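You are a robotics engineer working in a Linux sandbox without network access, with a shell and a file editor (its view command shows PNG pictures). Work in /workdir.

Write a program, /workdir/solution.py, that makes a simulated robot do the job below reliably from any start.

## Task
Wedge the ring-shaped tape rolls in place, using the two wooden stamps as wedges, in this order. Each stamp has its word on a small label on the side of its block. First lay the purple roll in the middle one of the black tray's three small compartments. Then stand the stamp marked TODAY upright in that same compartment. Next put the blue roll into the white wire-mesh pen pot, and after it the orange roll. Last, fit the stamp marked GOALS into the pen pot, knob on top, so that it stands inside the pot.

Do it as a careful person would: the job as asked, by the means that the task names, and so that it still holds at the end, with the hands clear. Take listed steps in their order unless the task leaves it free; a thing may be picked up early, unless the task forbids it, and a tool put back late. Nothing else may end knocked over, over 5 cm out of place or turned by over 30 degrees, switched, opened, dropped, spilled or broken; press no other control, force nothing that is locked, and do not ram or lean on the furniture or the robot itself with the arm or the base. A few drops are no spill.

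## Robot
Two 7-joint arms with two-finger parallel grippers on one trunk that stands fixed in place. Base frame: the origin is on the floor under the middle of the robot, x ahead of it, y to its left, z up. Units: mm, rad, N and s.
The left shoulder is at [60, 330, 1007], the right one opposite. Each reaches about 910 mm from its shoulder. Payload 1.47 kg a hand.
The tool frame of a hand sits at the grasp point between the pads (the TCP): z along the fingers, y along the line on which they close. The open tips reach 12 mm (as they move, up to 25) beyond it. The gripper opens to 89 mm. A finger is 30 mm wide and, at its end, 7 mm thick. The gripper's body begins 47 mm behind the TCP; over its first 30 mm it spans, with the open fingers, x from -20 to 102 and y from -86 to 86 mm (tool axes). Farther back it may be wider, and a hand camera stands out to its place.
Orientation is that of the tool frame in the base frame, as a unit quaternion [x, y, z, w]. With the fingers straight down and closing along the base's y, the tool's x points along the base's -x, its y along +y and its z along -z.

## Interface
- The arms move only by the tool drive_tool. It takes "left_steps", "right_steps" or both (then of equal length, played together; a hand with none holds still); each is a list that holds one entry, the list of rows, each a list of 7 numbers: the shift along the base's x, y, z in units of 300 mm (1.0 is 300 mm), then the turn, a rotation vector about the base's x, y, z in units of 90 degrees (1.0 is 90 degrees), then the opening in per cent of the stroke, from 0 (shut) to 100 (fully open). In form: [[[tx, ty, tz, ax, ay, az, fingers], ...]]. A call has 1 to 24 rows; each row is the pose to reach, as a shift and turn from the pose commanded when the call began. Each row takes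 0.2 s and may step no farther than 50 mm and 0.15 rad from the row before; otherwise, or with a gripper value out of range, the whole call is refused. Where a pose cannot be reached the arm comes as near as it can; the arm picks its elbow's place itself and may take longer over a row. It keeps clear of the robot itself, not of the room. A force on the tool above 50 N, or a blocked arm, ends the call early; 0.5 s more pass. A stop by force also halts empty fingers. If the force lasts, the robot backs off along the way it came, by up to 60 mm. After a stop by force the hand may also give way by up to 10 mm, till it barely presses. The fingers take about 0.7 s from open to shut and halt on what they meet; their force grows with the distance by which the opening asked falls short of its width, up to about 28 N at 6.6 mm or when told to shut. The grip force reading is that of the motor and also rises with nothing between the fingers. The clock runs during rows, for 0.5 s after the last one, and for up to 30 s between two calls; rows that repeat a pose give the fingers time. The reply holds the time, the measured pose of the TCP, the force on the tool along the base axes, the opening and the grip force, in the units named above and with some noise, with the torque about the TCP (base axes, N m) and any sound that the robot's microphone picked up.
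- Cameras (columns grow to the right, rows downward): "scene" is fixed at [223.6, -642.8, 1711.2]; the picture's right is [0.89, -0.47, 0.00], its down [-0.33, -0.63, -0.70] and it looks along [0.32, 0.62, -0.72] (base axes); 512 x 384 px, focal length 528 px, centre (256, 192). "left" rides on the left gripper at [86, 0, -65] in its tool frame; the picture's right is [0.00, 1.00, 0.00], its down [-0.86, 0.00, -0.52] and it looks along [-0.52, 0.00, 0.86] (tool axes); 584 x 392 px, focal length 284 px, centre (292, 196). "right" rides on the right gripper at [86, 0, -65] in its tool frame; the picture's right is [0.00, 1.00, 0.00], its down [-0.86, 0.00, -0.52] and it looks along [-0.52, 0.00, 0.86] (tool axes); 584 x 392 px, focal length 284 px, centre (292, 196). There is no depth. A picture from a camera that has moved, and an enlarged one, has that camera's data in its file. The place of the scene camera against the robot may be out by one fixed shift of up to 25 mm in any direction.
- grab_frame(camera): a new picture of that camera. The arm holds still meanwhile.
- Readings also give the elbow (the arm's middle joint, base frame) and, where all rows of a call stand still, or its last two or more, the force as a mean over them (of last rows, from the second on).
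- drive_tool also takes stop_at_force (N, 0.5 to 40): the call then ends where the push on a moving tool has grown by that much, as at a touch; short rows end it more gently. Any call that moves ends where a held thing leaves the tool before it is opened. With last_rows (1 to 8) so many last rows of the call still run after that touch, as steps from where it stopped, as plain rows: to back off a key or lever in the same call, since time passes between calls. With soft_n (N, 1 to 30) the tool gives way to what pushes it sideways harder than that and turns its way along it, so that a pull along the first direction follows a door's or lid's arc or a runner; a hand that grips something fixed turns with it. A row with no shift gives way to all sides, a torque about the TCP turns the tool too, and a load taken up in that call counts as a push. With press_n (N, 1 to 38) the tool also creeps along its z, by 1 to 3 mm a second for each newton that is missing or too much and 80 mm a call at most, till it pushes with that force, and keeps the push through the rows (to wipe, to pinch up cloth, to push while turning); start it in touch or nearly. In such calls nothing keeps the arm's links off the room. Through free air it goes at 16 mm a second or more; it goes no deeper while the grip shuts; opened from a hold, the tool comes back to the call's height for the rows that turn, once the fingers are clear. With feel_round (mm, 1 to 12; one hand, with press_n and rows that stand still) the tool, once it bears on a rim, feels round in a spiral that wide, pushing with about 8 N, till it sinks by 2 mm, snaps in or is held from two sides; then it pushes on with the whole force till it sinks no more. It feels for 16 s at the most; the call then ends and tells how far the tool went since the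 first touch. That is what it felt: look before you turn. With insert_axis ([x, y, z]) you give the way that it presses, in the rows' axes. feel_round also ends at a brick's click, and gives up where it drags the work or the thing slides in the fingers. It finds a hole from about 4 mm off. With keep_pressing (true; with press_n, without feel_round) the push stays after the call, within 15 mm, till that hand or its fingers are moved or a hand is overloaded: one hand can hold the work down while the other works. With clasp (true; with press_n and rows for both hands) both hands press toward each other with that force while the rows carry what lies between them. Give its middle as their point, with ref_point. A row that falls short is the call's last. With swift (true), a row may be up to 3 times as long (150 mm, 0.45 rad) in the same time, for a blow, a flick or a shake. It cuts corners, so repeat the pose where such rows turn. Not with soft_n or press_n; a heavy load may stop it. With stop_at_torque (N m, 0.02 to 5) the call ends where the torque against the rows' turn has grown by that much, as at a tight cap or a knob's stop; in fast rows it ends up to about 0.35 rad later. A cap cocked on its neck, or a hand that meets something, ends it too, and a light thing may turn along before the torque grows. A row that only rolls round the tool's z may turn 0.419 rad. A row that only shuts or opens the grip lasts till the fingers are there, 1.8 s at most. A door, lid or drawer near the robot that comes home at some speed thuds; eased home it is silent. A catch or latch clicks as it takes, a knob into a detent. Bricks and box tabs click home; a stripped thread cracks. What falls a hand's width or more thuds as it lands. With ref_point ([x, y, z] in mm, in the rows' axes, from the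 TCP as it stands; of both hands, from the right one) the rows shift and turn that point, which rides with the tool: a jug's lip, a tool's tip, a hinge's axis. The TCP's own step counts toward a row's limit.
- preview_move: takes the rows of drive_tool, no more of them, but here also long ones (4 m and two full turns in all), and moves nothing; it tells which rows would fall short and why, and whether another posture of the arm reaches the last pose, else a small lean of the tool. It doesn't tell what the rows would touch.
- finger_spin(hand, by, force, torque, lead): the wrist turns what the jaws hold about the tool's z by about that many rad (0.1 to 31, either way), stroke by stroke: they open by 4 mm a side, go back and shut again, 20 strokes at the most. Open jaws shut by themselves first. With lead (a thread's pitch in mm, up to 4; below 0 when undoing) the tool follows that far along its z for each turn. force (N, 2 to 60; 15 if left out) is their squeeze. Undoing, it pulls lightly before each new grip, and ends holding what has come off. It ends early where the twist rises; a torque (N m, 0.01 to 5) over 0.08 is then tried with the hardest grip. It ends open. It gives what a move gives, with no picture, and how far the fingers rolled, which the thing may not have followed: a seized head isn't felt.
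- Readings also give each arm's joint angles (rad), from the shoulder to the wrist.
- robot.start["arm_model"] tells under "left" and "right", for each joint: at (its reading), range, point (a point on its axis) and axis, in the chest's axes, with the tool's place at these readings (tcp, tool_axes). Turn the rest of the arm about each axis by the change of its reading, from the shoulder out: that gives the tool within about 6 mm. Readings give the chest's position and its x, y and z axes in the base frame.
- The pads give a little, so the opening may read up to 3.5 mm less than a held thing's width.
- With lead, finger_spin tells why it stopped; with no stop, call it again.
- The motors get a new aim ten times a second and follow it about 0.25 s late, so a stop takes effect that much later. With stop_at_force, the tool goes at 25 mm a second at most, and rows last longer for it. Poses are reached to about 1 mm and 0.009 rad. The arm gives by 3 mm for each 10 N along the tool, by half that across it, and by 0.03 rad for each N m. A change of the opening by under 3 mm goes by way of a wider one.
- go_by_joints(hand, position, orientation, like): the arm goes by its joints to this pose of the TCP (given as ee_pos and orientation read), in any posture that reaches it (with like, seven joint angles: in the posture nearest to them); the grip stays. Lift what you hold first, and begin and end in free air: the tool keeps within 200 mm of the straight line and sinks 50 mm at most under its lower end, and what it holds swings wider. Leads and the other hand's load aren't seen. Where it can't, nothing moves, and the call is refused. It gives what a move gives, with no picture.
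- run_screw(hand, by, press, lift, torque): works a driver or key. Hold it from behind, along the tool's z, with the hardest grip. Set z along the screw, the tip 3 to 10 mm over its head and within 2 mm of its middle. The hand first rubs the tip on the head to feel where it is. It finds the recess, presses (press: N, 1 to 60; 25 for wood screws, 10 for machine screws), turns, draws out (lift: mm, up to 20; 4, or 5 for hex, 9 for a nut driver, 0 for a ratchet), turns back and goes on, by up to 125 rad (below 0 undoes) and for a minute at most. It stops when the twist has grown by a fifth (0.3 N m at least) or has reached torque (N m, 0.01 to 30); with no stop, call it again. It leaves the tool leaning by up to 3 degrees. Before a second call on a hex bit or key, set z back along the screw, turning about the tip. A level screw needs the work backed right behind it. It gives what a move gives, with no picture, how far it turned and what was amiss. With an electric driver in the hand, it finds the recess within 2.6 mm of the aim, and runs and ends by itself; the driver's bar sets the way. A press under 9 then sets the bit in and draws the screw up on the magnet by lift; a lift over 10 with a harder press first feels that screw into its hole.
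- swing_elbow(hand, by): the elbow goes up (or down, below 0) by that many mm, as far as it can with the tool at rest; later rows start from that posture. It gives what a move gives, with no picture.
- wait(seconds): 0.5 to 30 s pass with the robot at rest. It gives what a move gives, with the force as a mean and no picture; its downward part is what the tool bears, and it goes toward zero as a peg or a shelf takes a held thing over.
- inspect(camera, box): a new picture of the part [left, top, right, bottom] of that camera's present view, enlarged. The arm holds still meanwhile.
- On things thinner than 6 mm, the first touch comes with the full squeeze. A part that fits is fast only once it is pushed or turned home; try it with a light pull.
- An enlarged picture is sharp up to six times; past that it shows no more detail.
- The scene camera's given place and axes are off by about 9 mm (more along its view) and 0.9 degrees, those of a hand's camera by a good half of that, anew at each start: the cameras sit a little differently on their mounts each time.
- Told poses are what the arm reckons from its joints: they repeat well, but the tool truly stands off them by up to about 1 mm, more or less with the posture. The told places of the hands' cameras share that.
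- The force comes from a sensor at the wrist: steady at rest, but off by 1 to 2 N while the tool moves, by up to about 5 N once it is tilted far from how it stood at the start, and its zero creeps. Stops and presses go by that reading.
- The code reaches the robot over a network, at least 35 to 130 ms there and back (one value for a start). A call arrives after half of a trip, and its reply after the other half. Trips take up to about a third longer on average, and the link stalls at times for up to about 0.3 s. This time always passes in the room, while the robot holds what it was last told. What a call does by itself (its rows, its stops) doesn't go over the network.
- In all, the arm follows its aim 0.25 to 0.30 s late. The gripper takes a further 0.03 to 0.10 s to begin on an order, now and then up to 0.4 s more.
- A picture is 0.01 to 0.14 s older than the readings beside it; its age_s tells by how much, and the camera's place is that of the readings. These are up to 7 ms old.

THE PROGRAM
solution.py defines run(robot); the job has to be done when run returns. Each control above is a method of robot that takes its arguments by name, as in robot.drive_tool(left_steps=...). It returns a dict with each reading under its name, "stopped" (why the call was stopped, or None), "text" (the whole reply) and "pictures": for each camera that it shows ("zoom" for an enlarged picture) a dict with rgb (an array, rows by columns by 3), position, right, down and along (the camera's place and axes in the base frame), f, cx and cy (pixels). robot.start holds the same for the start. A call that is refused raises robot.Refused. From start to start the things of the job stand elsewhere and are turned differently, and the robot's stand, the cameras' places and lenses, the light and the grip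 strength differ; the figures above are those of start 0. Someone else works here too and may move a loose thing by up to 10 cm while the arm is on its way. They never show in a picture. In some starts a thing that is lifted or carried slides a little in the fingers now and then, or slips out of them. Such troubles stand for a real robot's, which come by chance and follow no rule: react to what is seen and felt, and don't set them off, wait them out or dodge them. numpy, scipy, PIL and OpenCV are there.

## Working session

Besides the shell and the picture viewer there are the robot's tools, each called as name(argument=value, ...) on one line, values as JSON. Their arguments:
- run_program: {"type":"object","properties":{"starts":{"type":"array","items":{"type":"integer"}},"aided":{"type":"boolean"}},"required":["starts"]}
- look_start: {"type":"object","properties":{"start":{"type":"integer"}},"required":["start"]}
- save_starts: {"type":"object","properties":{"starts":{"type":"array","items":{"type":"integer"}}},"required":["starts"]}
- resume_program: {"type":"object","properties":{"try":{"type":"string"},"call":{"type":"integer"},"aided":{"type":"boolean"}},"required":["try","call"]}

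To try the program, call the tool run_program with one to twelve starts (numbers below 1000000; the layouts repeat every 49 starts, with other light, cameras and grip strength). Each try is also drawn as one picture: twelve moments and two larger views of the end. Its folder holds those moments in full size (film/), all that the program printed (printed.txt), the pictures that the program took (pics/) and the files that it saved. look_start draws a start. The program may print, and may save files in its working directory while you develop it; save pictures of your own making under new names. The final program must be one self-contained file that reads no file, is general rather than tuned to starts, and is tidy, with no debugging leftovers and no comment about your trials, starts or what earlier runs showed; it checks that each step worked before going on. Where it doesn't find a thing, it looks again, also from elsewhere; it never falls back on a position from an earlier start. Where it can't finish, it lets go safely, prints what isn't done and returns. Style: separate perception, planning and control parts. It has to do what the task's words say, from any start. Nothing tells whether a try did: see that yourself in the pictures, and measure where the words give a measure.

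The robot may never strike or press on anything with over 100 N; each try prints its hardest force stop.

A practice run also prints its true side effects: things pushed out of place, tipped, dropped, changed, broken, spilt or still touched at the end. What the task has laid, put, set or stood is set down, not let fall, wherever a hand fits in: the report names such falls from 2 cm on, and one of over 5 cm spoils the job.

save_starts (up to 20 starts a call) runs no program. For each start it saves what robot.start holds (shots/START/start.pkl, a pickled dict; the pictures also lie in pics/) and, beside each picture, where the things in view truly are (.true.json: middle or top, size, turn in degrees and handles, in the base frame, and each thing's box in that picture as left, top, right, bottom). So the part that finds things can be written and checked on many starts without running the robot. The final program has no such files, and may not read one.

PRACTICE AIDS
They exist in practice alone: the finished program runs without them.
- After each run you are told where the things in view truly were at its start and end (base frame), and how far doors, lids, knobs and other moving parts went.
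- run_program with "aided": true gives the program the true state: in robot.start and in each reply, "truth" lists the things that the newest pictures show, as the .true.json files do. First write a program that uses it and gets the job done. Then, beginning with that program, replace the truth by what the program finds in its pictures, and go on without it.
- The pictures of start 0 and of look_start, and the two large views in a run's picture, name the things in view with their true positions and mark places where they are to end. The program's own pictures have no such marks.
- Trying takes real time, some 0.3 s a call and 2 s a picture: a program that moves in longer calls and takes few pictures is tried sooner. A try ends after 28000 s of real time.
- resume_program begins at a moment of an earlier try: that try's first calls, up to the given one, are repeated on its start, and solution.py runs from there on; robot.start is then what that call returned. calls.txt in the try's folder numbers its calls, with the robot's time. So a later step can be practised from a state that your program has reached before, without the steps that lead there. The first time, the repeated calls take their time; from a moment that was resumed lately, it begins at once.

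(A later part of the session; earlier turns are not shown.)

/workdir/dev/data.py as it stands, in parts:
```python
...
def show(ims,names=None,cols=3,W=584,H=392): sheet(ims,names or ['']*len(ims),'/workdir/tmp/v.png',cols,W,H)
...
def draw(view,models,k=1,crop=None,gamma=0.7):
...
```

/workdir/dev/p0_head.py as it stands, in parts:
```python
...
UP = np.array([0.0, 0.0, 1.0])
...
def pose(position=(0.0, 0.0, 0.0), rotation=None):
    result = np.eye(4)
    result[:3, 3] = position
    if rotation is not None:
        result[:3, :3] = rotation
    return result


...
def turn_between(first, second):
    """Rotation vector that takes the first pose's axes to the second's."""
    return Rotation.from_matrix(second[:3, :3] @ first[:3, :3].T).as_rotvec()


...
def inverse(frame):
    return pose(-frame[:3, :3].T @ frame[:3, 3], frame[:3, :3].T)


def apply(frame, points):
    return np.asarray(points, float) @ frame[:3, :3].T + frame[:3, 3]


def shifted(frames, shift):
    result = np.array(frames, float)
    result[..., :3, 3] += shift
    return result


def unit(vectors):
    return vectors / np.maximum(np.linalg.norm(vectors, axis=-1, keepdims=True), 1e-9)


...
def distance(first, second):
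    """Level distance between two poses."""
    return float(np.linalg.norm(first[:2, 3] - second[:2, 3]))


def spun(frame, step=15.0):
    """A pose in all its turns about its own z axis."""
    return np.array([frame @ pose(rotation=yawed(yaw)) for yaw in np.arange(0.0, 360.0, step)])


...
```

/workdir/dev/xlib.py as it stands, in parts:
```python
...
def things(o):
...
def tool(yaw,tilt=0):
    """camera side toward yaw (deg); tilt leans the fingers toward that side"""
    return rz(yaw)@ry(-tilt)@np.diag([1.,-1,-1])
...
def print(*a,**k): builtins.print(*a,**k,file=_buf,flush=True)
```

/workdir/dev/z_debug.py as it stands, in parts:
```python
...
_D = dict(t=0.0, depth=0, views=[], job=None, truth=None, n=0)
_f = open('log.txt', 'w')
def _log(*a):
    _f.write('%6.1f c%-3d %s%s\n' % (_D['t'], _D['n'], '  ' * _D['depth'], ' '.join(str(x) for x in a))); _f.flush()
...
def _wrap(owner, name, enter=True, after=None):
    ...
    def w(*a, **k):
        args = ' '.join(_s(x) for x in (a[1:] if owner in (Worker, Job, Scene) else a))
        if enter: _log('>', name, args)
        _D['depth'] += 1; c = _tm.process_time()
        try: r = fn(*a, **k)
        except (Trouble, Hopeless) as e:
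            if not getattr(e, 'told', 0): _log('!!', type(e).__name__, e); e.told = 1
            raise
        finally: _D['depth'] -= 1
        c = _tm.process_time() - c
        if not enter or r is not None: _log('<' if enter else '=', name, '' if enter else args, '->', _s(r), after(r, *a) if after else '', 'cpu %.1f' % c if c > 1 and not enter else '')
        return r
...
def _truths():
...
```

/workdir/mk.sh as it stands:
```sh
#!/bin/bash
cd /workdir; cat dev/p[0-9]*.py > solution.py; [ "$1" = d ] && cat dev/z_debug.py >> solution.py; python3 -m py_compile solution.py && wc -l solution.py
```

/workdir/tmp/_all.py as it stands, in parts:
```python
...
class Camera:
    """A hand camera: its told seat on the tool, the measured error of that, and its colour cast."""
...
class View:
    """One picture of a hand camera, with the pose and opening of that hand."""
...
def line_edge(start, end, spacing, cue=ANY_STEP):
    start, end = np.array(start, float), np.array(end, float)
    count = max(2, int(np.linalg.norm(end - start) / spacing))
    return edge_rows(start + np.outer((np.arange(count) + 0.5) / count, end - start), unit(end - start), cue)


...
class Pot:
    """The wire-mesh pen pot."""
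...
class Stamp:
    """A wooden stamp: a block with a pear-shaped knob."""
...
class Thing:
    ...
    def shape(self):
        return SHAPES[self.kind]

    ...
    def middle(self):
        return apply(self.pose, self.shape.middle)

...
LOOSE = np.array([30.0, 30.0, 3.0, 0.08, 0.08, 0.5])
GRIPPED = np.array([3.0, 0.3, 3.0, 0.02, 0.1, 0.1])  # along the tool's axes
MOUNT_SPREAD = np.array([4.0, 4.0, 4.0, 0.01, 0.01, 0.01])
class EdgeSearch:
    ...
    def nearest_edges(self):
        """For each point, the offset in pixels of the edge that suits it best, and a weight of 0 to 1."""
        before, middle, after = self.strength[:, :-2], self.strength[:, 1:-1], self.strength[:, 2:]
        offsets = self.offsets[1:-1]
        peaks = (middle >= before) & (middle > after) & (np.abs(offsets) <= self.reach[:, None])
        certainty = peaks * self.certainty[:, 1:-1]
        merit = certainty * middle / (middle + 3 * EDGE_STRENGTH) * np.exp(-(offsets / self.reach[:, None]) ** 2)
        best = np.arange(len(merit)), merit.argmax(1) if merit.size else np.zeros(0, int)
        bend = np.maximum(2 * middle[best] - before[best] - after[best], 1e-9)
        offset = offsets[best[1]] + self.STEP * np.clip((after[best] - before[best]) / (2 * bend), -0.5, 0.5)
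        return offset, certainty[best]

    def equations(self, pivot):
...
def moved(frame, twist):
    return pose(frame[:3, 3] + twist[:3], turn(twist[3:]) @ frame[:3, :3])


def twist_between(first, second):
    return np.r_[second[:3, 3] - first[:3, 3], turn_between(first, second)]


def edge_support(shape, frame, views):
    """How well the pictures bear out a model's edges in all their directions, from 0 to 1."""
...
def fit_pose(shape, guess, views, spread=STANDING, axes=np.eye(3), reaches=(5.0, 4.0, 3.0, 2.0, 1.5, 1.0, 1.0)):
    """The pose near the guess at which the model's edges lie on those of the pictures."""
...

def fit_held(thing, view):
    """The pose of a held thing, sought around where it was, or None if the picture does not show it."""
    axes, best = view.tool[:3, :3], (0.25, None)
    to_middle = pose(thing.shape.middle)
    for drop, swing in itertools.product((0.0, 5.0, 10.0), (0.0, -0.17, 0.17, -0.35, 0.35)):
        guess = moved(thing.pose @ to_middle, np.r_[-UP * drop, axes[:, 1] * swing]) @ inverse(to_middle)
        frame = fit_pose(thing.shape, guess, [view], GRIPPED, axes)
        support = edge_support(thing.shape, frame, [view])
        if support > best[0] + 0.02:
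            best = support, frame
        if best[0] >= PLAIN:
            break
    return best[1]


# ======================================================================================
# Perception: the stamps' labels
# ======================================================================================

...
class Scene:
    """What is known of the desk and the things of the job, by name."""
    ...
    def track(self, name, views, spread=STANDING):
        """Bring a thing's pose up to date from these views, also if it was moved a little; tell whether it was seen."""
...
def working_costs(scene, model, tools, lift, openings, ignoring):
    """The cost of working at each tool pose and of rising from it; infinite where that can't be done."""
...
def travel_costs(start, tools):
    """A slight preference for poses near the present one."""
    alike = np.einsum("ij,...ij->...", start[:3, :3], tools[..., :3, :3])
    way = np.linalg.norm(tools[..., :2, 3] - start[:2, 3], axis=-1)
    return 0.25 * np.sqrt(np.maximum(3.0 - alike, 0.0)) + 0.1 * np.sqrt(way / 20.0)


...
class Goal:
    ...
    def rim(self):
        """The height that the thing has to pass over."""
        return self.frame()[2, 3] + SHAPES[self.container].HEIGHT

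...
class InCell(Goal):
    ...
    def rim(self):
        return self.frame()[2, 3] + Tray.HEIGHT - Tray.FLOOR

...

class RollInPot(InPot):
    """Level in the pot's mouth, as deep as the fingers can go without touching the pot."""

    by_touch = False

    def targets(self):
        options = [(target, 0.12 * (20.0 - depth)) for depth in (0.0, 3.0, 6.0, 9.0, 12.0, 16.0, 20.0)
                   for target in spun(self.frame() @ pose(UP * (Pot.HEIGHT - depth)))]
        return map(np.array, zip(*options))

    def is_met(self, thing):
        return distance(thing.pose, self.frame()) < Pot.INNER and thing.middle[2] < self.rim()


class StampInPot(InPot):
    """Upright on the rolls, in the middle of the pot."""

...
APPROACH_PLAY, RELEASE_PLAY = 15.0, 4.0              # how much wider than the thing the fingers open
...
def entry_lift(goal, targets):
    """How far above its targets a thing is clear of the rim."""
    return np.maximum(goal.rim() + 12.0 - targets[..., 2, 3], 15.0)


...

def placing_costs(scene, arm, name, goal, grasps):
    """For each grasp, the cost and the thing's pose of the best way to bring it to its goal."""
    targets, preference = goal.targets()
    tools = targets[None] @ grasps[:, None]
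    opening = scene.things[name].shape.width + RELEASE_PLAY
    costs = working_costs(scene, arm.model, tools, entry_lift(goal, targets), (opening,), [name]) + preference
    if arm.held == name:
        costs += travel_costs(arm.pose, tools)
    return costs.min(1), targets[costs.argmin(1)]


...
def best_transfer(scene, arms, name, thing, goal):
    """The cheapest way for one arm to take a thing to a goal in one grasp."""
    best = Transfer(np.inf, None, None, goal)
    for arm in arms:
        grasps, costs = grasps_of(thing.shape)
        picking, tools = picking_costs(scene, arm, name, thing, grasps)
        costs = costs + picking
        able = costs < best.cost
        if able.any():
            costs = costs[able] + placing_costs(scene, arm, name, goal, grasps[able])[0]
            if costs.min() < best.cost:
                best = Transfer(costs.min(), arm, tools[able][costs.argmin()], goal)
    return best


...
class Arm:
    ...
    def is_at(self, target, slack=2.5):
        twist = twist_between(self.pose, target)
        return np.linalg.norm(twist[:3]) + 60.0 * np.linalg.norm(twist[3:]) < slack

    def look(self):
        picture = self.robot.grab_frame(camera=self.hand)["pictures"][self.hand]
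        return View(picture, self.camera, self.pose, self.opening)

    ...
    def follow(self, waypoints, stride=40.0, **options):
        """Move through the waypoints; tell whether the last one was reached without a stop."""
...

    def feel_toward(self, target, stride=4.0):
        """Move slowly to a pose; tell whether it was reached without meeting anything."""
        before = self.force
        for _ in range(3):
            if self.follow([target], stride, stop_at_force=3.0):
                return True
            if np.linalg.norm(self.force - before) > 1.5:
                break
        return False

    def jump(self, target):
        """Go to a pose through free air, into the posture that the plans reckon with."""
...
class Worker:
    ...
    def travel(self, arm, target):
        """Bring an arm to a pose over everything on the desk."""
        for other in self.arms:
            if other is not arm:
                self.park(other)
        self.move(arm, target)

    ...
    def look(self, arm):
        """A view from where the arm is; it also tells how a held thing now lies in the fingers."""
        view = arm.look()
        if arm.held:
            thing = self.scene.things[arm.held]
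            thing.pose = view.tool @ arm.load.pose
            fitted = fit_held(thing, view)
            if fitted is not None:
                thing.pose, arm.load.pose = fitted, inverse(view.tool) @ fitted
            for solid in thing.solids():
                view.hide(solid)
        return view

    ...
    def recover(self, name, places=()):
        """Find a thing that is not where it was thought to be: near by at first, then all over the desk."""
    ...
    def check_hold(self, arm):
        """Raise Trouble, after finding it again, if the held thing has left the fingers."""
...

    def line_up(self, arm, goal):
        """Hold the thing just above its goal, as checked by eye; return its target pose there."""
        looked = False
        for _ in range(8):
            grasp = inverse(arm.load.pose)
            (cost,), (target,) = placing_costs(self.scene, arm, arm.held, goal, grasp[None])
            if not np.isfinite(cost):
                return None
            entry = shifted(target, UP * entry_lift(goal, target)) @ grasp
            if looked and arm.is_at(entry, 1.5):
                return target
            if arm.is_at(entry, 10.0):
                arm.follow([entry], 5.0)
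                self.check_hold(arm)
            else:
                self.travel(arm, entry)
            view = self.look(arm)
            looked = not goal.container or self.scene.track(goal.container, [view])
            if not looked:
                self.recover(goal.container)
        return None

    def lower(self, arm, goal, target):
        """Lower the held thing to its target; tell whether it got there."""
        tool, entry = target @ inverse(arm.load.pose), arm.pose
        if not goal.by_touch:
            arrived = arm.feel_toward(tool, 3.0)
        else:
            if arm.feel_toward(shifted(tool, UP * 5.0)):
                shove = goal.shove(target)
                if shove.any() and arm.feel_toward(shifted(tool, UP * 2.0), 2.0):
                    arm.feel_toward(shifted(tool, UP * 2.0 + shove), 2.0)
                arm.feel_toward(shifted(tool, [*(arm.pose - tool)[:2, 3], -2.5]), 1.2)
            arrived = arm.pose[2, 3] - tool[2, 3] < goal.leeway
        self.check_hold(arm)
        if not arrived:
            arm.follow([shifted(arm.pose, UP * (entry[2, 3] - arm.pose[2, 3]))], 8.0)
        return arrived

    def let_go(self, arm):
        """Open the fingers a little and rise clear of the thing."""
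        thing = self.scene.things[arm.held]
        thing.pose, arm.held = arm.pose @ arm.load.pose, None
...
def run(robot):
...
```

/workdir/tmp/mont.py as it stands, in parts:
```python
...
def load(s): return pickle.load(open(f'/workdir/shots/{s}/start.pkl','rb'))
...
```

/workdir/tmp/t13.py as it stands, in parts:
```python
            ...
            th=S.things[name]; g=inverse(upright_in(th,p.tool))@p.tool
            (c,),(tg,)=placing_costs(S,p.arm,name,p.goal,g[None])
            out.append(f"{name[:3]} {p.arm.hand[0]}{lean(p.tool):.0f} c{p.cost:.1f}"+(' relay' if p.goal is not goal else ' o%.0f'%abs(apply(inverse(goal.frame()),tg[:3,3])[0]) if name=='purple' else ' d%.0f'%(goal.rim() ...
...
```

```bash
cd /workdir; cat >> dev/data.py <<'E'
def run_views(run):
    p=glob.glob(f'/workdir/runs/{run}/views.pkl')[0]; D=pickle.load(open(p,'rb')); return D['views']
def view_of(v):
    cam=Camera.__new__(Camera); cam.seat,cam.mount,cam.cast=v['seat'],v['mount'],v['cast']; cam.size=np.array([584,392])
    pic=dict(v['pic']); pic['rgb']=cv2.imdecode(pic['png'],1); return View(pic,cam,v['tool'],v['opening'])
def kind_of(n): return Scene.KINDS[n]
E
cat > tmp/u1.py <<'E'
import sys; sys.path.insert(0,'/workdir/dev')
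from data import *
V=run_views('009_start3')
I=[i for i,v in enumerate(V) if v['held']=='blue']
ims=[]
ref=V[I[1]]['load']
for i in (I[0],I[1],I[2],I[7]):
    v=V[i]; w=view_of(v); th=Thing('blue',v['tool']@ref)
    ims.append(draw(w,[(th.shape,th.pose)],3,(th.middle,640,480),1.0))
show(ims,None,2,640,480)
E
python3 tmp/u1.py; grep -v "VIEW\|go_by" runs/009_start3/log.txt | cut -c1-175 | awk '/do_step GOALS/{f=1} f' | head -70
```

```text
 360.3 c255 > do_step GOALS StampInPot
 360.3 c255   = plan_transfer S (left,right) GOALS StampInPot -> T(3.1 right [573.5 -550.7 823.3 y8 l10 r-0] StampInPot)  
 360.3 c255   > take right GOALS [573.5 -550.7 823.3 y8 l10 r-0]
 367.1 c256     . drive r 23  [657.3 -368.1 938.0 y18 l13 r-0] w 46.0 F [-0.4, 0.0, -0.3]  
 370.7 c257     . drive r 14  [573.0 -549.8 863.0 y8 l10 r0] w 46.0 F [-1.0, -0.2, -0.1]  
 370.7 c258     = track GOALS (V) -> True [575.7 -551.2 750.0 y142.9 t0.0] s0.70 ERR [-0.3 -0.2 -0. ] yaw -0.1 
 373.1 c259     . drive r 8 f [573.8 -552.6 823.8 y8 l10 r0] w 46.0 F [-0.3, -0.3, -0.2]  
 374.3 c260     . drive r 2  [573.5 -551.9 824.0 y8 l10 r-0] w 30.8 F [-0.4, 0.6, 0.0]  
 375.8 c261     . drive r 4  [573.5 -551.8 863.2 y8 l10 r-0] w 30.8 F [-0.9, 0.3, -0.7]  
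 375.8 c262     = fit_held stamp[575.8 -551.4 789.2 y142.9 t0.0] V -> [570.8 -552.9 788.7 y145.6 t4.7] s0.67 d[-0.3  0.1  0.6 -0.1 -4.7 -2.9] ERR [-2.1 -1.  -0.4] yaw 2.6 
 375.8 c262   > line_up right StampInPot
 381.5 c263     . drive r 23  [691.6 -242.5 1013.5 y17 l12 r-0] w 30.8 F [0.0, -0.5, -0.7]  
 386.6 c264     . drive r 22  [588.6 164.1 935.3 y27 l15 r-1] w 30.8 F [-0.8, -0.3, -0.1]  
 386.6 c265     = fit_held stamp[591.3 165.8 860.8 y164.9 t0.1] V -> [593.9 165.4 860.6 y168.0 t2.6] s0.56 d[-0.4 -0.   0.2 -0.7  2.2 -3.4] ERR [-0.9 -1.5 -1.5] yaw 6.0 
 386.6 c265     = track pot (V) -> True [592.0 165.7 750.0 y-0.3 t0.0] s0.59 ERR [ 0.  -0.3  0.2] 
 387.6 c266     . drive r 1  [589.1 164.3 933.7 y23 l12 r-2] w 30.8 F [-0.5, 0.1, -0.7]  
 387.6 c267     = fit_held stamp[590.8 165.3 858.8 y164.6 t0.4] V -> [590.5 165.0 859.0 y162.8 t0.9] s0.58 d[ 0.2  0.  -0.2 -0.5 -0.4  1.7] ERR [-2.1 -1.5 -1. ] yaw 4.8 
 387.6 c267     = track pot (V) -> True [591.1 165.9 750.0 y-0.4 t0.0] s0.65 ERR [-0.9 -0.1  0.2] 
 388.9 c268     . drive r 1  [588.7 164.7 935.4 y26 l13 r-3] w 30.8 F [-0.6, 0.1, -0.9]  
 388.9 c269     = fit_held stamp[591.3 166.8 860.8 y164.9 t0.5] V -> [591.0 167.2 860.1 y166.6 t1.0] s0.59 d[-0.7 -0.   0.6  0.7  0.4 -1.6] ERR [-2.4 -1.4 -1.9] yaw 6.6 
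 388.9 c269     = track pot (V) -> True [591.1 166.3 750.0 y-0.4 t0.0] s0.64 ERR [-0.9  0.3  0.2] 
 389.9 c270     . drive r 1  [589.4 164.3 936.1 y23 l12 r-2] w 30.8 F [-1.0, 0.1, -0.9]  
 389.9 c271     = fit_held stamp[590.7 165.1 860.7 y164.5 t0.4] V -> [590.8 164.7 861.1 y162.2 t0.9] s0.59 d[ 0.4  0.  -0.3 -0.8 -0.3  2.1] ERR [-1.9 -1.7 -0.9] yaw 4.2 
 389.9 c271     = track pot (V) -> True [591.3 165.7 750.0 y-0.5 t0.0] s0.62 ERR [-0.7 -0.3  0.2] 
 391.2 c272     . drive r 1  [589.3 164.8 935.8 y26 l13 r-3] w 30.8 F [-0.4, 0.0, -0.5]  
 391.2 c273     = fit_held stamp[591.4 166.5 860.8 y164.3 t0.2] V -> [591.5 166.8 860.7 y165.5 t0.5] s0.60 d[-0.1 -0.1  0.1  0.3  0.2 -1.1] ERR [-1.7 -1.5 -1.3] yaw 5.5 
 391.2 c273     = track pot (V) -> True [591.3 166.1 750.0 y-0.6 t0.0] s0.66 ERR [-0.7  0.1  0.2] 
 392.2 c274     . drive r 1  [589.7 164.4 934.8 y24 l13 r-2] w 30.8 F [-0.5, -0.1, -1.0]  
 392.2 c275     = fit_held stamp[591.5 165.9 859.7 y164.4 t0.1] V -> [591.5 165.6 859.9 y163.1 t0.4] s0.61 d[ 0.3  0.  -0.2 -0.5 -0.3  1.2] ERR [-1.4 -1.2 -1.1] yaw 4.1 
 392.2 c275     = track pot (V) -> True [591.7 165.8 750.0 y-0.7 t0.0] s0.60 ERR [-0.3 -0.2  0.2] 
 393.3 c276     . drive r 1  [590.3 163.8 935.5 y26 l13 r-3] w 30.8 F [-0.6, 0.0, -0.3]  
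 393.3 c277     = fit_held stamp[592.4 165.4 860.7 y164.3 t0.1] V -> [592.4 165.3 860.5 y163.9 t0.2] s0.62 d[-0.2  0.   0.2 -0.1  0.1  0.4] ERR [-0.8 -1.6 -0.5] yaw 3.9 
 393.3 c277     = track pot (V) -> True [591.7 166.1 750.0 y-0.7 t0.0] s0.56 ERR [-0.3  0.1  0.2] 
 393.3 c277   < line_up  -> [591.7 166.1 779.0 y164.3 t0.0]  
 393.3 c277   > lower right StampInPot [591.7 166.1 779.0 y164.3 t0.0]
 398.2 c278     . drive r 20 f [589.9 164.8 866.3 y26 l13 r-3] w 30.8 F [-0.7, -0.1, -1.0] STOP stopped in row 20 (right hand): the force on the tool changed by as much as was
 399.6 c279     . drive r 2 f [589.2 164.8 861.6 y26 l13 r-2] w 30.8 F [-0.2, 0.1, 0.1] STOP stopped in row 2 (right hand): the force on the tool changed by as much as was ask
 400.4 c280     . drive r 1 f [589.7 164.5 861.5 y26 l13 r-3] w 30.8 F [-0.4, 0.8, 2.0]  
 401.9 c281     . drive r 9 f [589.8 165.0 861.3 y26 l13 r-3] w 30.8 F [-0.1, 0.1, 0.4] STOP stopped in row 4 (right hand): the force on the tool changed by as much as was ask
 401.9 c281   < lower  -> True  
 401.9 c281   > let_go right
 403.4 c282     . drive r 2  [590.7 163.9 861.3 y26 l13 r-3] w 35.2 F [-0.5, -0.1, -0.3]  
 405.6 c283     . drive r 8  [589.6 164.9 906.7 y26 l13 r-3] w 35.2 F [-0.6, 0.2, 0.0]  
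 405.6 c283   > inspect GOALS StampInPot
 408.5 c284     . drive r 9  [539.6 143.1 1002.8 y43 l35 r-0] w 88.8 F [-0.7, 0.5, -0.5]  
 408.5 c285     = track pot (V) -> True [601.3 169.9 750.0 y0.0 t0.0] s0.78 ERR [-0.7 -0.1  0.2] 
 408.5 c285     = track GOALS (V) [30.  30.   3.   0.1  0.1  0.5] -> False [591.2 166.6 786.2 y164.5 t0.3] s0.13 ERR [-19.6   3.6   7.2] yaw 13.5 
 410.8 c286     . drive r 4  [575.6 127.1 1017.4 y43 l20 r0] w 88.8 F [-0.7, -0.2, 0.0]  
 410.8 c287     = track pot (V,V) -> True [601.4 169.8 750.0 y0.0 t0.0] s0.83 ERR [-0.6 -0.2  0.2] 
 410.8 c287     = track GOALS (V,V) [30.  30.   3.   0.1  0.1  0.5] -> False [591.2 166.6 786.2 y164.5 t0.3] s0.13 ERR [-19.6   3.6   7.2] yaw 13.5 
 410.8 c287     > recover GOALS
 413.1 c288       . drive r 4  [505.4 126.3 958.6 y43 l20 r-0] w 88.8 F [-0.5, 0.4, -0.4]  
 415.2 c290       . drive r 4  [568.8 163.6 957.6 y43 l20 r0] w 88.8 F [-0.3, 0.0, -0.1]  
 415.2 c291       = search GOALS (V,V) ([421.5  -3.4],[761.5 336.6]) -> False [591.2 166.6 786.2 y164.5 t0.3] ERR [-19.6   3.6   7.2] yaw 13.5 cpu 1.0
 418.2 c292       . drive r 4  [568.7 90.2 958.3 y43 l20 r-0] w 88.8 F [-0.5, -0.3, -0.2]  
 418.2 c293       = search GOALS (V,V,V) ([421.5  -3.4],[761.5 336.6]) -> False [591.2 166.6 786.2 y164.5 t0.3] ERR [-19.6   3.6   7.2] yaw 13.5 
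 424.6 c294       . drive r 23  [463.7 -371.5 1033.9 y-2 l7 r-0] w 88.8 F [-0.6, 0.3, -0.2]  
 428.2 c295       . drive r 15  [270.5 -470.3 1079.7 y-30 l-0 r0] w 88.8 F [-0.3, 0.4, -0.1]  
 465.3 c321       = search GOALS (V,V,V,..12) ((180.00,-820.00),(1080.00,760.00)) -> False [591.2 166.6 786.2 y164.5 t0.3] ERR [-19.6   3.6   7.2] yaw 13.5 cpu 6.9
 490.9 c339       = search GOALS (V,V,V,..8) ((180.00,-820.00),(1080.00,760.00)) -> False [591.2 166.6 786.2 y164.5 t0.3] ERR [-19.6   3.6   7.2] yaw 13.5 cpu 6.4
 490.9 c339       !! Hopeless lost sight of the GOALS thing
 490.9 c339 > finish 
 490.9 c339 END ['fit the GOALS stamp into the pen pot'] 
            tray [636.0 -77.0 750.0 y12.9 t0.0]
            pot [601.4 169.8 750.0 y0.0 t0.0]
            purple [637.1 -152.4 754.0 y-17.3 t0.0]
            blue [601.1 170.1 750.0 y44.9 t0.0]
            orange [617.1 158.1 767.5 y0.2 t2.0]
            TODAY [665.8 -148.9 754.0 y-77.9 t0.0]
            GOALS [591.2 166.6 786.2 y164.5 t0.3] cpu 73.458758292
```

View /workdir/tmp/v.png

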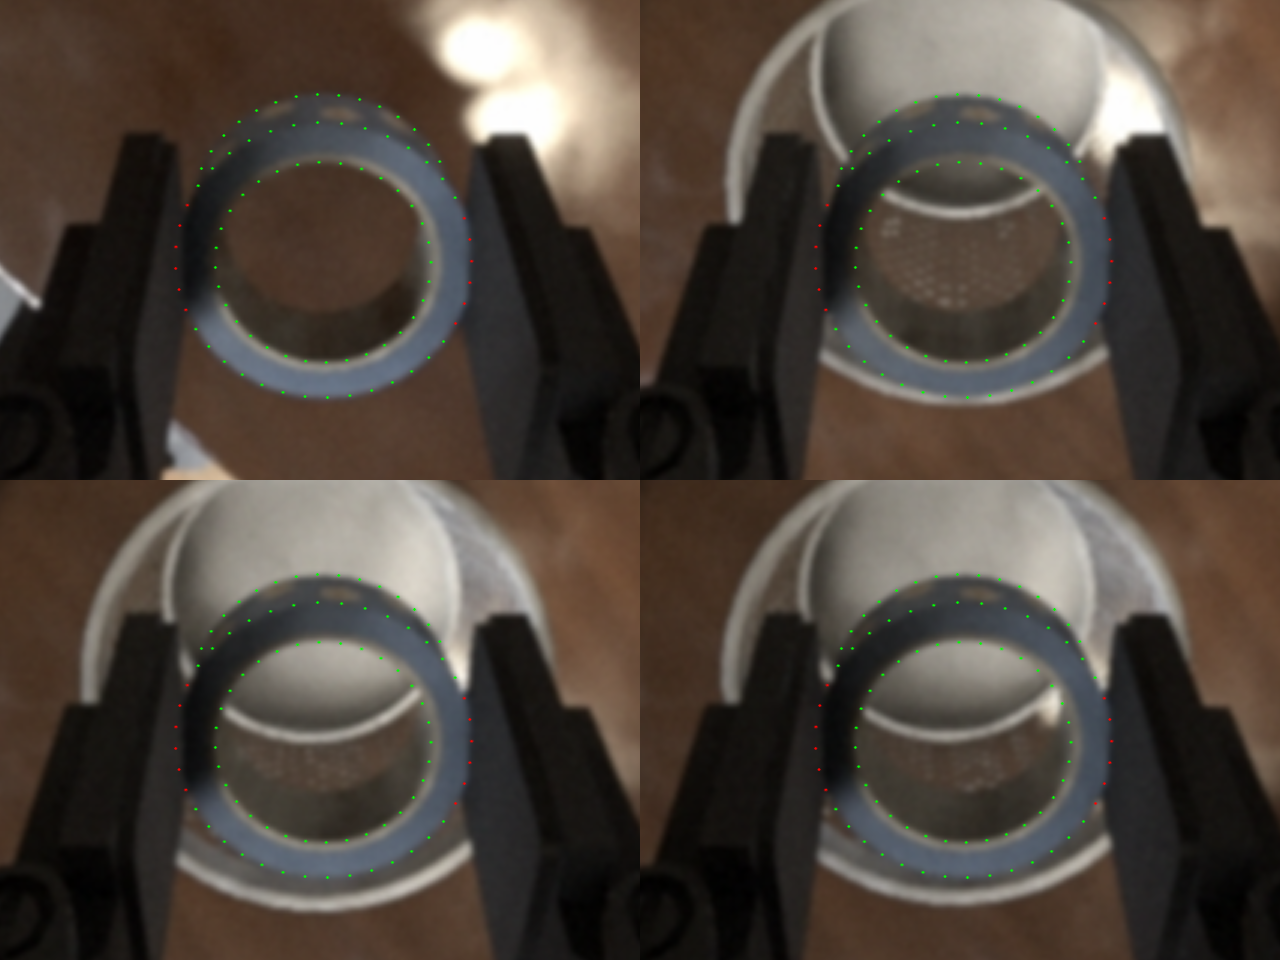

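```bash
cd /workdir; cat > tmp/u1.py <<'E'
import sys; sys.path.insert(0,'/workdir/dev')
from data import *
ims=[]
for run,name,ks in(('009_start3','GOALS',(0,1)),('009_start20','GOALS',(0,1)),('009_start3','TODAY',(0,1))):
  V=run_views(run)
  I=[i for i,v in enumerate(V) if v['held']==name]
  ref=V[I[0]]['load']
  for k in ks:
    v=V[I[k]]; w=view_of(v); th=Thing('stamp',v['tool']@ref)
    ims.append(draw(w,[(th.shape,th.pose)],2.5,(th.middle-UP*30,480,480),1.0))
show(ims,None,3,480,480)
E
python3 tmp/u1.py; grep "fit_held stamp" runs/009_start3/log.txt | head -4 | cut -c1-200
```

```text
 120.0 c60      = fit_held stamp[681.0 -350.9 790.1 y111.6 t0.6] V -> [681.4 -350.3 788.4 y112.2 t1.4] s0.79 d[ 0.5  0.1  1.7  0.3 -1.1 -0.5] ERR [ 0.3  0.8 -1.6] yaw 0.2 
 129.4 c63      = fit_held stamp[680.4 -141.8 797.9 y-76.5 t0.3] V -> [680.7 -141.2 800.1 y-76.1 t1.2] s0.81 d[ 2.3 -0.1 -2.2 -0.  -1.5 -0.4] ERR [1.1 1.6 1.1] yaw 0.9 
 130.6 c65      = fit_held stamp[679.4 -141.4 796.0 y-76.5 t0.4] V -> [679.6 -141.4 796.6 y-76.5 t0.6] s0.84 d[ 0.9 -0.1 -0.6 -0.2 -0.7 -0. ] ERR [0.9 1.9 0.6] yaw 0.5 
 131.7 c67      = fit_held stamp[681.5 -142.8 797.0 y-76.6 t0.2] V -> [681.5 -142.9 797.3 y-76.5 t0.6] s0.84 d[ 0.5 -0.1 -0.3 -0.1 -0.4 -0.1] ERR [1.6 1.6 1.3] yaw 0.5 
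```

View /workdir/tmp/v.png

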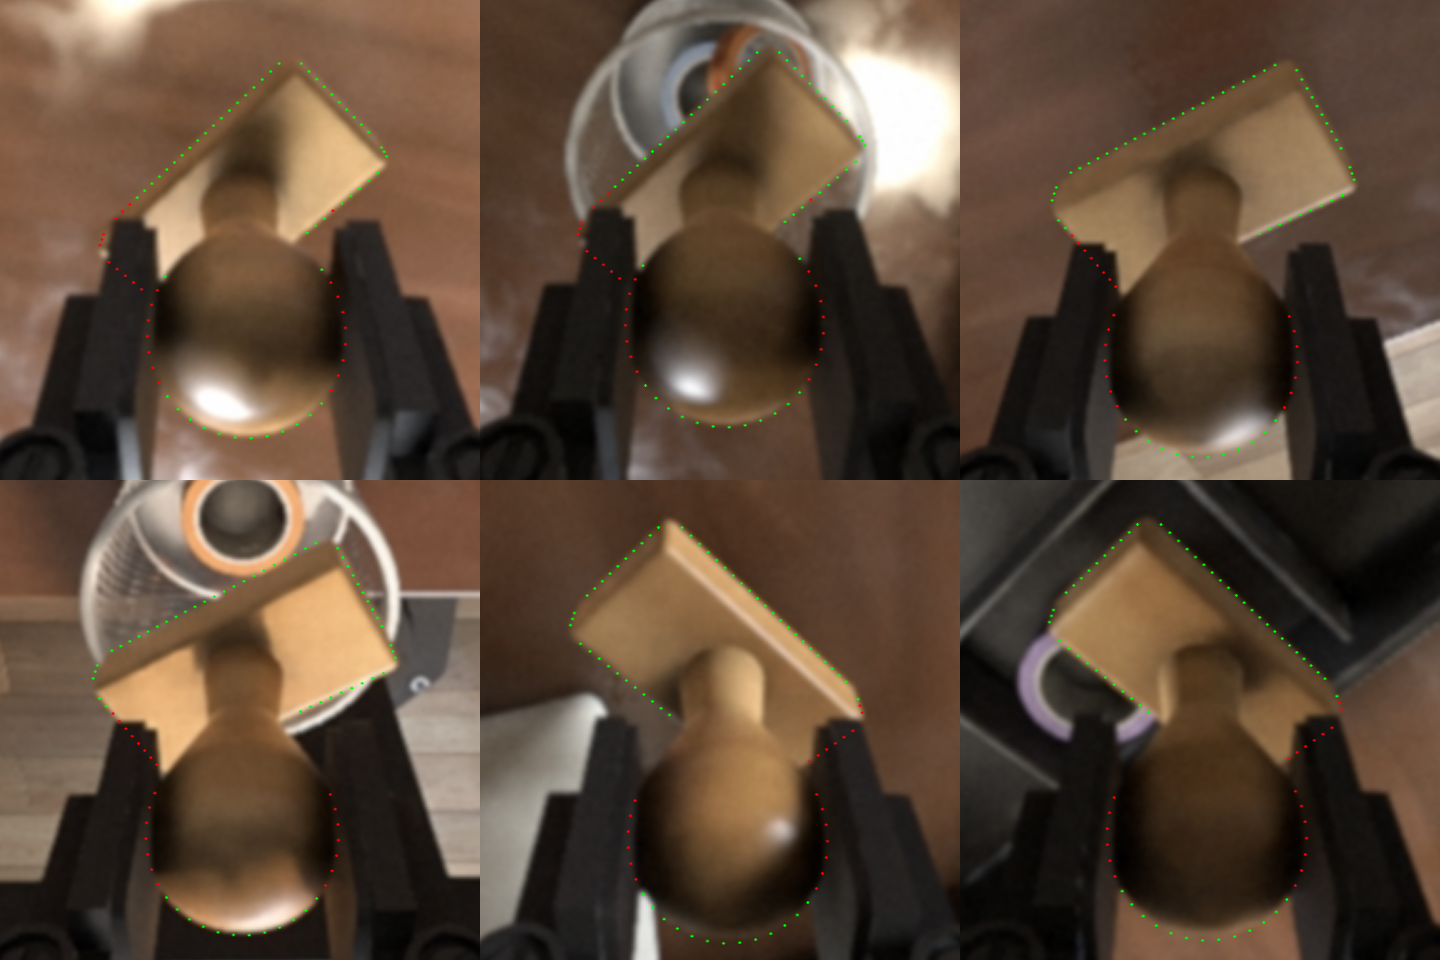

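```bash
cd /workdir; cat > tmp/u2.py <<'E'
import sys; sys.path.insert(0,'/workdir/dev')
from data import *
import data
CRE=int(sys.argv[1])
def block_edges(self, eye):
        low, high = np.array([*-self.HALF, self.FOOT]), np.array([*self.HALF, self.SHOULDER])
        bounds, seen, rows = (low, high), (eye < low, eye > high), [np.zeros((0, 7))]
        for axis, first, second in itertools.product(range(3), (0, 1), (0, 1)):
            i, j = (axis + 1) % 3, (axis + 2) % 3
            if seen[first][i] != seen[second][j] or (seen[first][i] and axis<2):
                start, end = low + 2.5, high - 2.5
                start[i] = end[i] = bounds[first][i] + (0.3 - 0.6 * first)
                start[j] = end[j] = bounds[second][j] + (0.3 - 0.6 * second)
                rows.append(line_edge(start, end, 2.5))
        return np.vstack(rows)
if CRE: Stamp.block_edges=block_edges
SL=np.array([1.0,0.3,2.0,0.01,0.03,0.02])
def slide_axes(tool):
    y=tool[:3,1]; x=unit(np.cross(y,UP)); return np.stack([x,y,np.cross(x,y)],1)
for run in('009_start3','009_start20'):
  V=run_views(run); last=None; n=0
  for i,v in enumerate(V):
    if not v['held']: last=None; continue
    if last is None: ref=v['load']; n=0
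    last=v['held']; n+=1
    if n>3 or (v['held']=='blue' and i>40 and run[-1]=='3'): continue
    w=view_of(v); th=Thing(kind_of(v['held']),v['tool']@ref); A=slide_axes(v['tool']); sh=th.shape
    s0=edge_support(sh,th.pose,[w]); f=fit_pose(sh,th.pose,[w],SL,A); s1=edge_support(sh,f,[w])
    d=np.r_[(Thing(th.kind,f).middle-th.middle)@A,np.degrees(turn_between(th.pose,f)@A)]
    out=[]
    for tw in ([0,0,2,0,0,0],[0,0,4,0,0,0],[2,0,0,0,0,0],[0,0,0,0,.06,0],[0,0,0,0,.15,0]):
        tw=np.array(tw,float); g=moved(th.pose@pose(sh.middle),np.r_[A@tw[:3],A@tw[3:]])@pose(-sh.middle); out.append(edge_support(sh,g,[w]))
    print(run[-3:],i,v['held'][:4],'%.2f %.2f'%(s0,s1),d.round(1),np.array(out))
E
python3 tmp/u2.py 0; python3 tmp/u2.py 1 | grep "TODA\|GOAL"
```

```text
rt3 13 purp 0.80 0.81 [ 0.5  0.  -0.9  0.2  0.3  0. ] [0.25 0.2  0.14 0.66 0.51]
rt3 14 purp 0.88 0.88 [ 0.1  0.  -0.4  0.2  0.5 -0. ] [0.26 0.26 0.17 0.75 0.53]
rt3 15 purp 0.88 0.88 [ 0.1  0.  -0.4  0.2  0.5  0. ] [0.25 0.26 0.18 0.75 0.52]
rt3 22 TODA 0.71 0.79 [-0.1 -0.  -2.  -0.2 -0.9  0.5] [0.51 0.28 0.17 0.16 0.22]
rt3 23 TODA 0.64 0.80 [-0.5 -0.1 -1.1 -0.2 -0.8  0.6] [0.46 0.21 0.13 0.24 0.24]
rt3 24 TODA 0.74 0.83 [-0.6 -0.1 -1.1 -0.2 -0.8  0.6] [0.48 0.22 0.18 0.23 0.25]
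rt3 29 blue 0.72 0.78 [-0.1 -0.1 -1.   0.3 -0.   0. ] [0.49 0.32 0.33 0.64 0.58]
rt3 30 blue 0.68 0.66 [-0.6  0.  -0.1 -0.1 -5.3 -0. ] [0.62 0.36 0.38 0.62 0.54]
rt3 31 blue 0.73 0.77 [-0.1 -0.  -1.5  0.1 -1.3 -0. ] [0.58 0.54 0.35 0.63 0.58]
rt3 89 oran 0.79 0.82 [ 0.6  0.  -2.6 -0.  -1.8 -0. ] [0.64 0.62 0.39 0.78 0.61]
rt3 90 oran 0.67 0.74 [-0.4 -0.  -1.3  0.1 -4.2 -0. ] [0.59 0.62 0.35 0.66 0.58]
rt3 91 oran 0.71 0.74 [-0.1  0.  -1.7  0.  -1.2 -0. ] [0.63 0.64 0.36 0.68 0.57]
rt3 96 GOAL 0.64 0.61 [ 0.4  0.1 -0.9  0.  -3.6 -0.3] [0.36 0.27 0.26 0.22 0.2 ]
rt3 97 GOAL 0.66 0.68 [ 0.1 -0.1 -0.7 -0.1 -0.1 -0. ] [0.41 0.38 0.2  0.26 0.33]
rt3 98 GOAL 0.61 0.64 [ 0.1 -0.1 -0.6 -0.3 -0.5 -0.1] [0.43 0.36 0.25 0.25 0.28]
t20 13 purp 0.71 0.73 [ 0.5  0.1 -0.3 -0.   0.1  0. ] [0.47 0.27 0.38 0.62 0.47]
t20 14 purp 0.76 0.77 [ 0.1  0.   0.1  0.2  0.6 -0. ] [0.53 0.27 0.43 0.69 0.5 ]
t20 15 purp 0.77 0.78 [ 0.2 -0.   0.   0.2  0.4  0. ] [0.51 0.25 0.42 0.69 0.49]
t20 20 TODA 0.61 0.76 [ 0.   0.2 -1.3  0.1 -0.1  0.2] [0.35 0.21 0.2  0.18 0.18]
t20 21 TODA 0.81 0.84 [-0.4  0.  -0.4  0.2 -0.   0.1] [0.32 0.16 0.19 0.19 0.27]
t20 22 TODA 0.81 0.85 [-0.4  0.  -0.4  0.2 -0.   0.1] [0.33 0.15 0.18 0.19 0.29]
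t20 27 blue 0.87 0.87 [ 0.5 -0.  -0.3  0.2  0.3 -0. ] [0.59 0.34 0.46 0.8  0.51]
t20 28 blue 0.84 0.83 [ 0.3 -0.  -0.1  0.2  0.3 -0. ] [0.52 0.36 0.43 0.74 0.52]
t20 29 blue 0.85 0.84 [ 0.2 -0.1 -0.   0.1  0.4 -0. ] [0.52 0.34 0.42 0.76 0.51]
t20 32 oran 0.71 0.69 [ 0.  -0.  -0.3  0.   0.5  0. ] [0.38 0.34 0.33 0.65 0.37]
t20 33 oran 0.75 0.73 [ 0.1 -0.  -0.4 -0.   0.3 -0. ] [0.45 0.38 0.38 0.7  0.46]
t20 34 oran 0.75 0.74 [ 0.2 -0.  -0.4 -0.   0.2 -0. ] [0.42 0.37 0.37 0.68 0.46]
t20 37 GOAL 0.70 0.64 [-0.1 -0.  -0.7 -0.3 -1.  -0.3] [0.45 0.21 0.24 0.3  0.2 ]
t20 38 GOAL 0.67 0.71 [ 0.4 -0.1 -0.6 -0.5 -0.7 -0.4] [0.39 0.33 0.37 0.37 0.28]
rt3 22 TODA 0.69 0.75 [ 0.9  0.  -1.3  0.   0.4  0.3] [0.56 0.47 0.37 0.14 0.41]
rt3 23 TODA 0.65 0.78 [-0.  -0.1 -1.4 -0.2 -0.5  0.6] [0.49 0.29 0.18 0.19 0.42]
rt3 24 TODA 0.71 0.78 [-0.  -0.1 -1.5 -0.2 -0.4  0.6] [0.49 0.3  0.25 0.18 0.44]
rt3 96 GOAL 0.59 0.67 [ 0.1  0.  -0.6 -0.7 -2.4  1.3] [0.41 0.41 0.39 0.3  0.22]
rt3 97 GOAL 0.63 0.63 [-0.3 -0.1 -0.2 -0.  -0.2  0.2] [0.44 0.41 0.3  0.32 0.3 ]
rt3 98 GOAL 0.64 0.63 [-0.5 -0.1  0.1  0.2 -0.1  0.1] [0.48 0.39 0.34 0.29 0.28]
t20 20 TODA 0.57 0.70 [-0.4  0.1 -1.   0.1 -0.3  0.1] [0.38 0.32 0.29 0.25 0.33]
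t20 21 TODA 0.71 0.76 [-0.9 -0.  -0.   0.2 -0.3  0.1] [0.37 0.27 0.3  0.29 0.42]
t20 22 TODA 0.73 0.77 [-0.9 -0.  -0.1  0.2 -0.3  0. ] [0.37 0.25 0.28 0.28 0.44]
t20 37 GOAL 0.62 0.61 [ 0.   0.  -0.7 -0.1 -0.8 -0. ] [0.48 0.36 0.36 0.31 0.25]
t20 38 GOAL 0.68 0.65 [ 0.4  0.  -0.5  0.1 -0.5  0.1] [0.48 0.48 0.47 0.34 0.32]
```

```bash
cd /workdir; cat > tmp/ed.py <<'E'
import re,sys
def rep(f,a,b):
    import glob
    p=glob.glob(f'/workdir/dev/{f}*.py')[0]; s=open(p).read()
    assert s.count(a)==1,(f,s.count(a),a[:80]); open(p,'w').write(s.replace(a,b))
def repdef(f,name,new):
    """replace a def/class (by its first line's start) up to the next line of the same or lower indent"""
    import glob
    p=glob.glob(f'/workdir/dev/{f}*.py')[0]; L=open(p).read().split('\n')
    I=[i for i,l in enumerate(L) if l.strip().startswith(name)]; assert len(I)==1,(f,name,len(I))
    i=I[0]; ind=len(L[i])-len(L[i].lstrip()); j=i+1
    while j<len(L) and (not L[j].strip() or len(L[j])-len(L[j].lstrip())>ind): j+=1
    while not L[j-1].strip(): j-=1
    new=new.strip('\n')
    if not new:
        while j<len(L)-1 and not L[j].strip(): j+=1
    L[i:j]=new.split('\n') if new else []; open(p,'w').write('\n'.join(L))
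E
cat > tmp/e1.py <<'E'
from ed import *
rep('p3','GRIPPED = np.array([3.0, 0.3, 3.0, 0.02, 0.1, 0.1])  # along the tool\'s axes','GRIPPED = np.array([1.0, 0.3, 2.0, 0.01, 0.03, 0.02])    # along the pads, across them, and upward')
repdef('p4','def fit_held','''
def fit_held(thing, view):
    """The pose of a held thing: where it was, unless the picture clearly shows that it has slid or swung."""
    closing, to_middle = view.tool[:3, 1], pose(thing.shape.middle)
    ahead = unit(np.cross(closing, UP))
    axes = np.stack([ahead, closing, np.cross(ahead, closing)], 1)
    best = max(edge_support(thing.shape, thing.pose, [view]), 0.25), thing.pose
    changes = itertools.product((0.0, 3.5, 7.0, 11.0, 16.0), (0.0, -4.0, 4.0), (0.0, -0.12, 0.12, -0.3, 0.3))
    for drop, aside, swing in changes:
        guess = moved(thing.pose @ to_middle, np.r_[ahead * aside - UP * drop, closing * swing]) @ inverse(to_middle)
        frame = fit_pose(thing.shape, guess, [view], GRIPPED, axes, (3.0, 2.5, 2.0, 1.5, 1.0, 1.0))
        twist = twist_between(thing.pose @ to_middle, frame @ to_middle)
        doubt = 0.06 + 0.004 * np.linalg.norm(twist[:3]) + 0.5 * np.linalg.norm(twist[3:])
        best = max(best, (edge_support(thing.shape, frame, [view]) - doubt, frame), key=lambda entry: entry[0])
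        if best[0] >= 0.62:
            break
    return best[1]
''')
repdef('p5','def placing_costs','''
def placing_costs(scene, arm, name, goal, grasps):
    """The cost of bringing a thing to each target of its goal by each grasp, and those targets."""
    targets, preference = goal.targets()
    tools = targets[None] @ grasps[:, None]
    opening = scene.things[name].shape.width + RELEASE_PLAY
    costs = working_costs(scene, arm.model, tools, entry_lift(goal, targets), (opening,), [name]) + preference
    return costs + (travel_costs(arm.pose, tools) if arm.held else 0.0), targets
''')
rep('p5','placing_costs(scene, arm, name, goal, grasps[able])[0]','placing_costs(scene, arm, name, goal, grasps[able])[0].min(1)')
repdef('p5','class RollInPot','''
class RollInPot(InPot):
    """Level in the pot's mouth, over the roll that lies there, as deep as the fingers go without touching."""

    by_touch = False

    def targets(self):
        below = [apply(inverse(self.frame()), self.scene.things[name].middle) for name in self.scene.contents["pot"]]
        aside = below[-1][:2] * min(1.0, 10.0 / max(np.linalg.norm(below[-1][:2]), 1.0)) if below else (0.0, 0.0)
        options = [(target, 0.08 * (20.0 - depth)) for depth in (-3.0, 0.0, 3.0, 6.0, 9.0, 12.0, 16.0, 20.0)
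                   for target in spun(self.frame() @ pose((*aside, Pot.HEIGHT - depth)))]
        return map(np.array, zip(*options))

    def is_met(self, thing):
        return distance(thing.pose, self.frame()) < Pot.INNER and thing.middle[2] < self.rim()
''')
rep('p6','''            thing.pose = view.tool @ arm.load.pose
            fitted = fit_held(thing, view)
            if fitted is not None:
                thing.pose, arm.load.pose = fitted, inverse(view.tool) @ fitted
''','''            thing.pose = fit_held(Thing(thing.kind, view.tool @ arm.load.pose), view)
            arm.load.pose = inverse(view.tool) @ thing.pose
''')
repdef('p6','def feel_toward','''
    def feel_toward(self, target, stride=4.0):
        """Move slowly to a pose; tell whether it was reached without meeting anything."""
        for _ in range(4):
            before = self.pose
            if self.follow([target], stride, stop_at_force=3.0):
                return True
            if self.is_at(before, 2.0):
                break
        return False
''')
repdef('p6','def line_up','''
    def line_up(self, arm, goal):
        """Hold the thing just above its goal, as checked by eye; return its target pose there."""
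        choice, looked = None, False
        for _ in range(8):
            grasp = inverse(arm.load.pose)
            (costs,), targets = placing_costs(self.scene, arm, arm.held, goal, grasp[None])
            if not np.isfinite(costs).any():
                return None
            if choice is None or costs[choice] > costs.min() + 1.5:
                choice = costs.argmin()
            entry = shifted(targets[choice], UP * entry_lift(goal, targets[choice])) @ grasp
            if looked and arm.is_at(entry, 4.0):
                return targets[choice]
            if arm.is_at(entry, 10.0):
                arm.follow([entry], 5.0)
                self.check_hold(arm)
            else:
                self.travel(arm, entry)
            view = self.look(arm)
            looked = not goal.container or self.scene.track(goal.container, [view])
            if not looked:
                self.recover(goal.container)
        return None
''')
repdef('p6','def lower','''
    def lower(self, arm, goal, target):
        """Lower the held thing to its target; tell whether it got there."""
        tool = target @ inverse(arm.load.pose)
        entry = shifted(tool, UP * entry_lift(goal, target))
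        arrived = all(arm.feel_toward(shifted(entry, -UP * way), 3.0) for way in (6.0, 9.0))
        if arrived and not goal.by_touch:
            arrived = arm.feel_toward(tool, 3.0)
        elif arrived:
            if arm.feel_toward(shifted(tool, UP * 4.0)):
                shove = goal.shove(target)
                if shove.any() and arm.feel_toward(shifted(tool, UP * 2.0), 2.0):
                    arm.feel_toward(shifted(tool, UP * 2.0 + shove), 2.0)
                arm.feel_toward(shifted(tool, [*(arm.pose - tool)[:2, 3], -2.5]), 1.2)
            arrived = arm.pose[2, 3] - tool[2, 3] < goal.leeway
        self.check_hold(arm)
        if not arrived:
            arm.follow([shifted(arm.pose, UP * (entry[2, 3] - arm.pose[2, 3]))], 8.0)
        return arrived
''')
rep('z_','''            return o
        return call''','''                if _D.get('spy') and _D['spy'] in _D['step']:
                    _D['truth'] = s._r.grab_frame(camera='scene').get('truth')
                    P = [t for t in _truths() if t[0] == 'pot']
                    if P: _log('   SPY', [(k, q.tolist(), t['yaw']) for k, q, t in _truths() if np.linalg.norm(q - P[0][1]) < 120])
            return o
        return call''')
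rep('z_',"        if enter: _log('>', name, args)","        if enter: _log('>', name, args)\n        if name == 'do_step': _D['step'] = args\n        if name == 'lower' and 'StampInPot' in args: _D['spy'] = SPY")
rep('z_',"_f = open(","SPY = 'GOALS'\n_f = open(")
E
cd tmp; python3 e1.py; cd ..; sed -i 's/(c,),(tg,)=placing_costs(S,p.arm,name,p.goal,g\[None\])/(c,),tg=placing_costs(S,p.arm,name,p.goal,g[None]); tg=tg[c.argmin()]; c=c.min()/' tmp/t13.py; ./mk.sh d; python3 tmp/t13.py 3
```

```text
1895 solution.py
3 pur r0 c4.2 o16 | TOD r10 c1.8 | blu l0 c3.3 d-3 | ora l0 c4.2 | GOA r10 c2.8 8s
```

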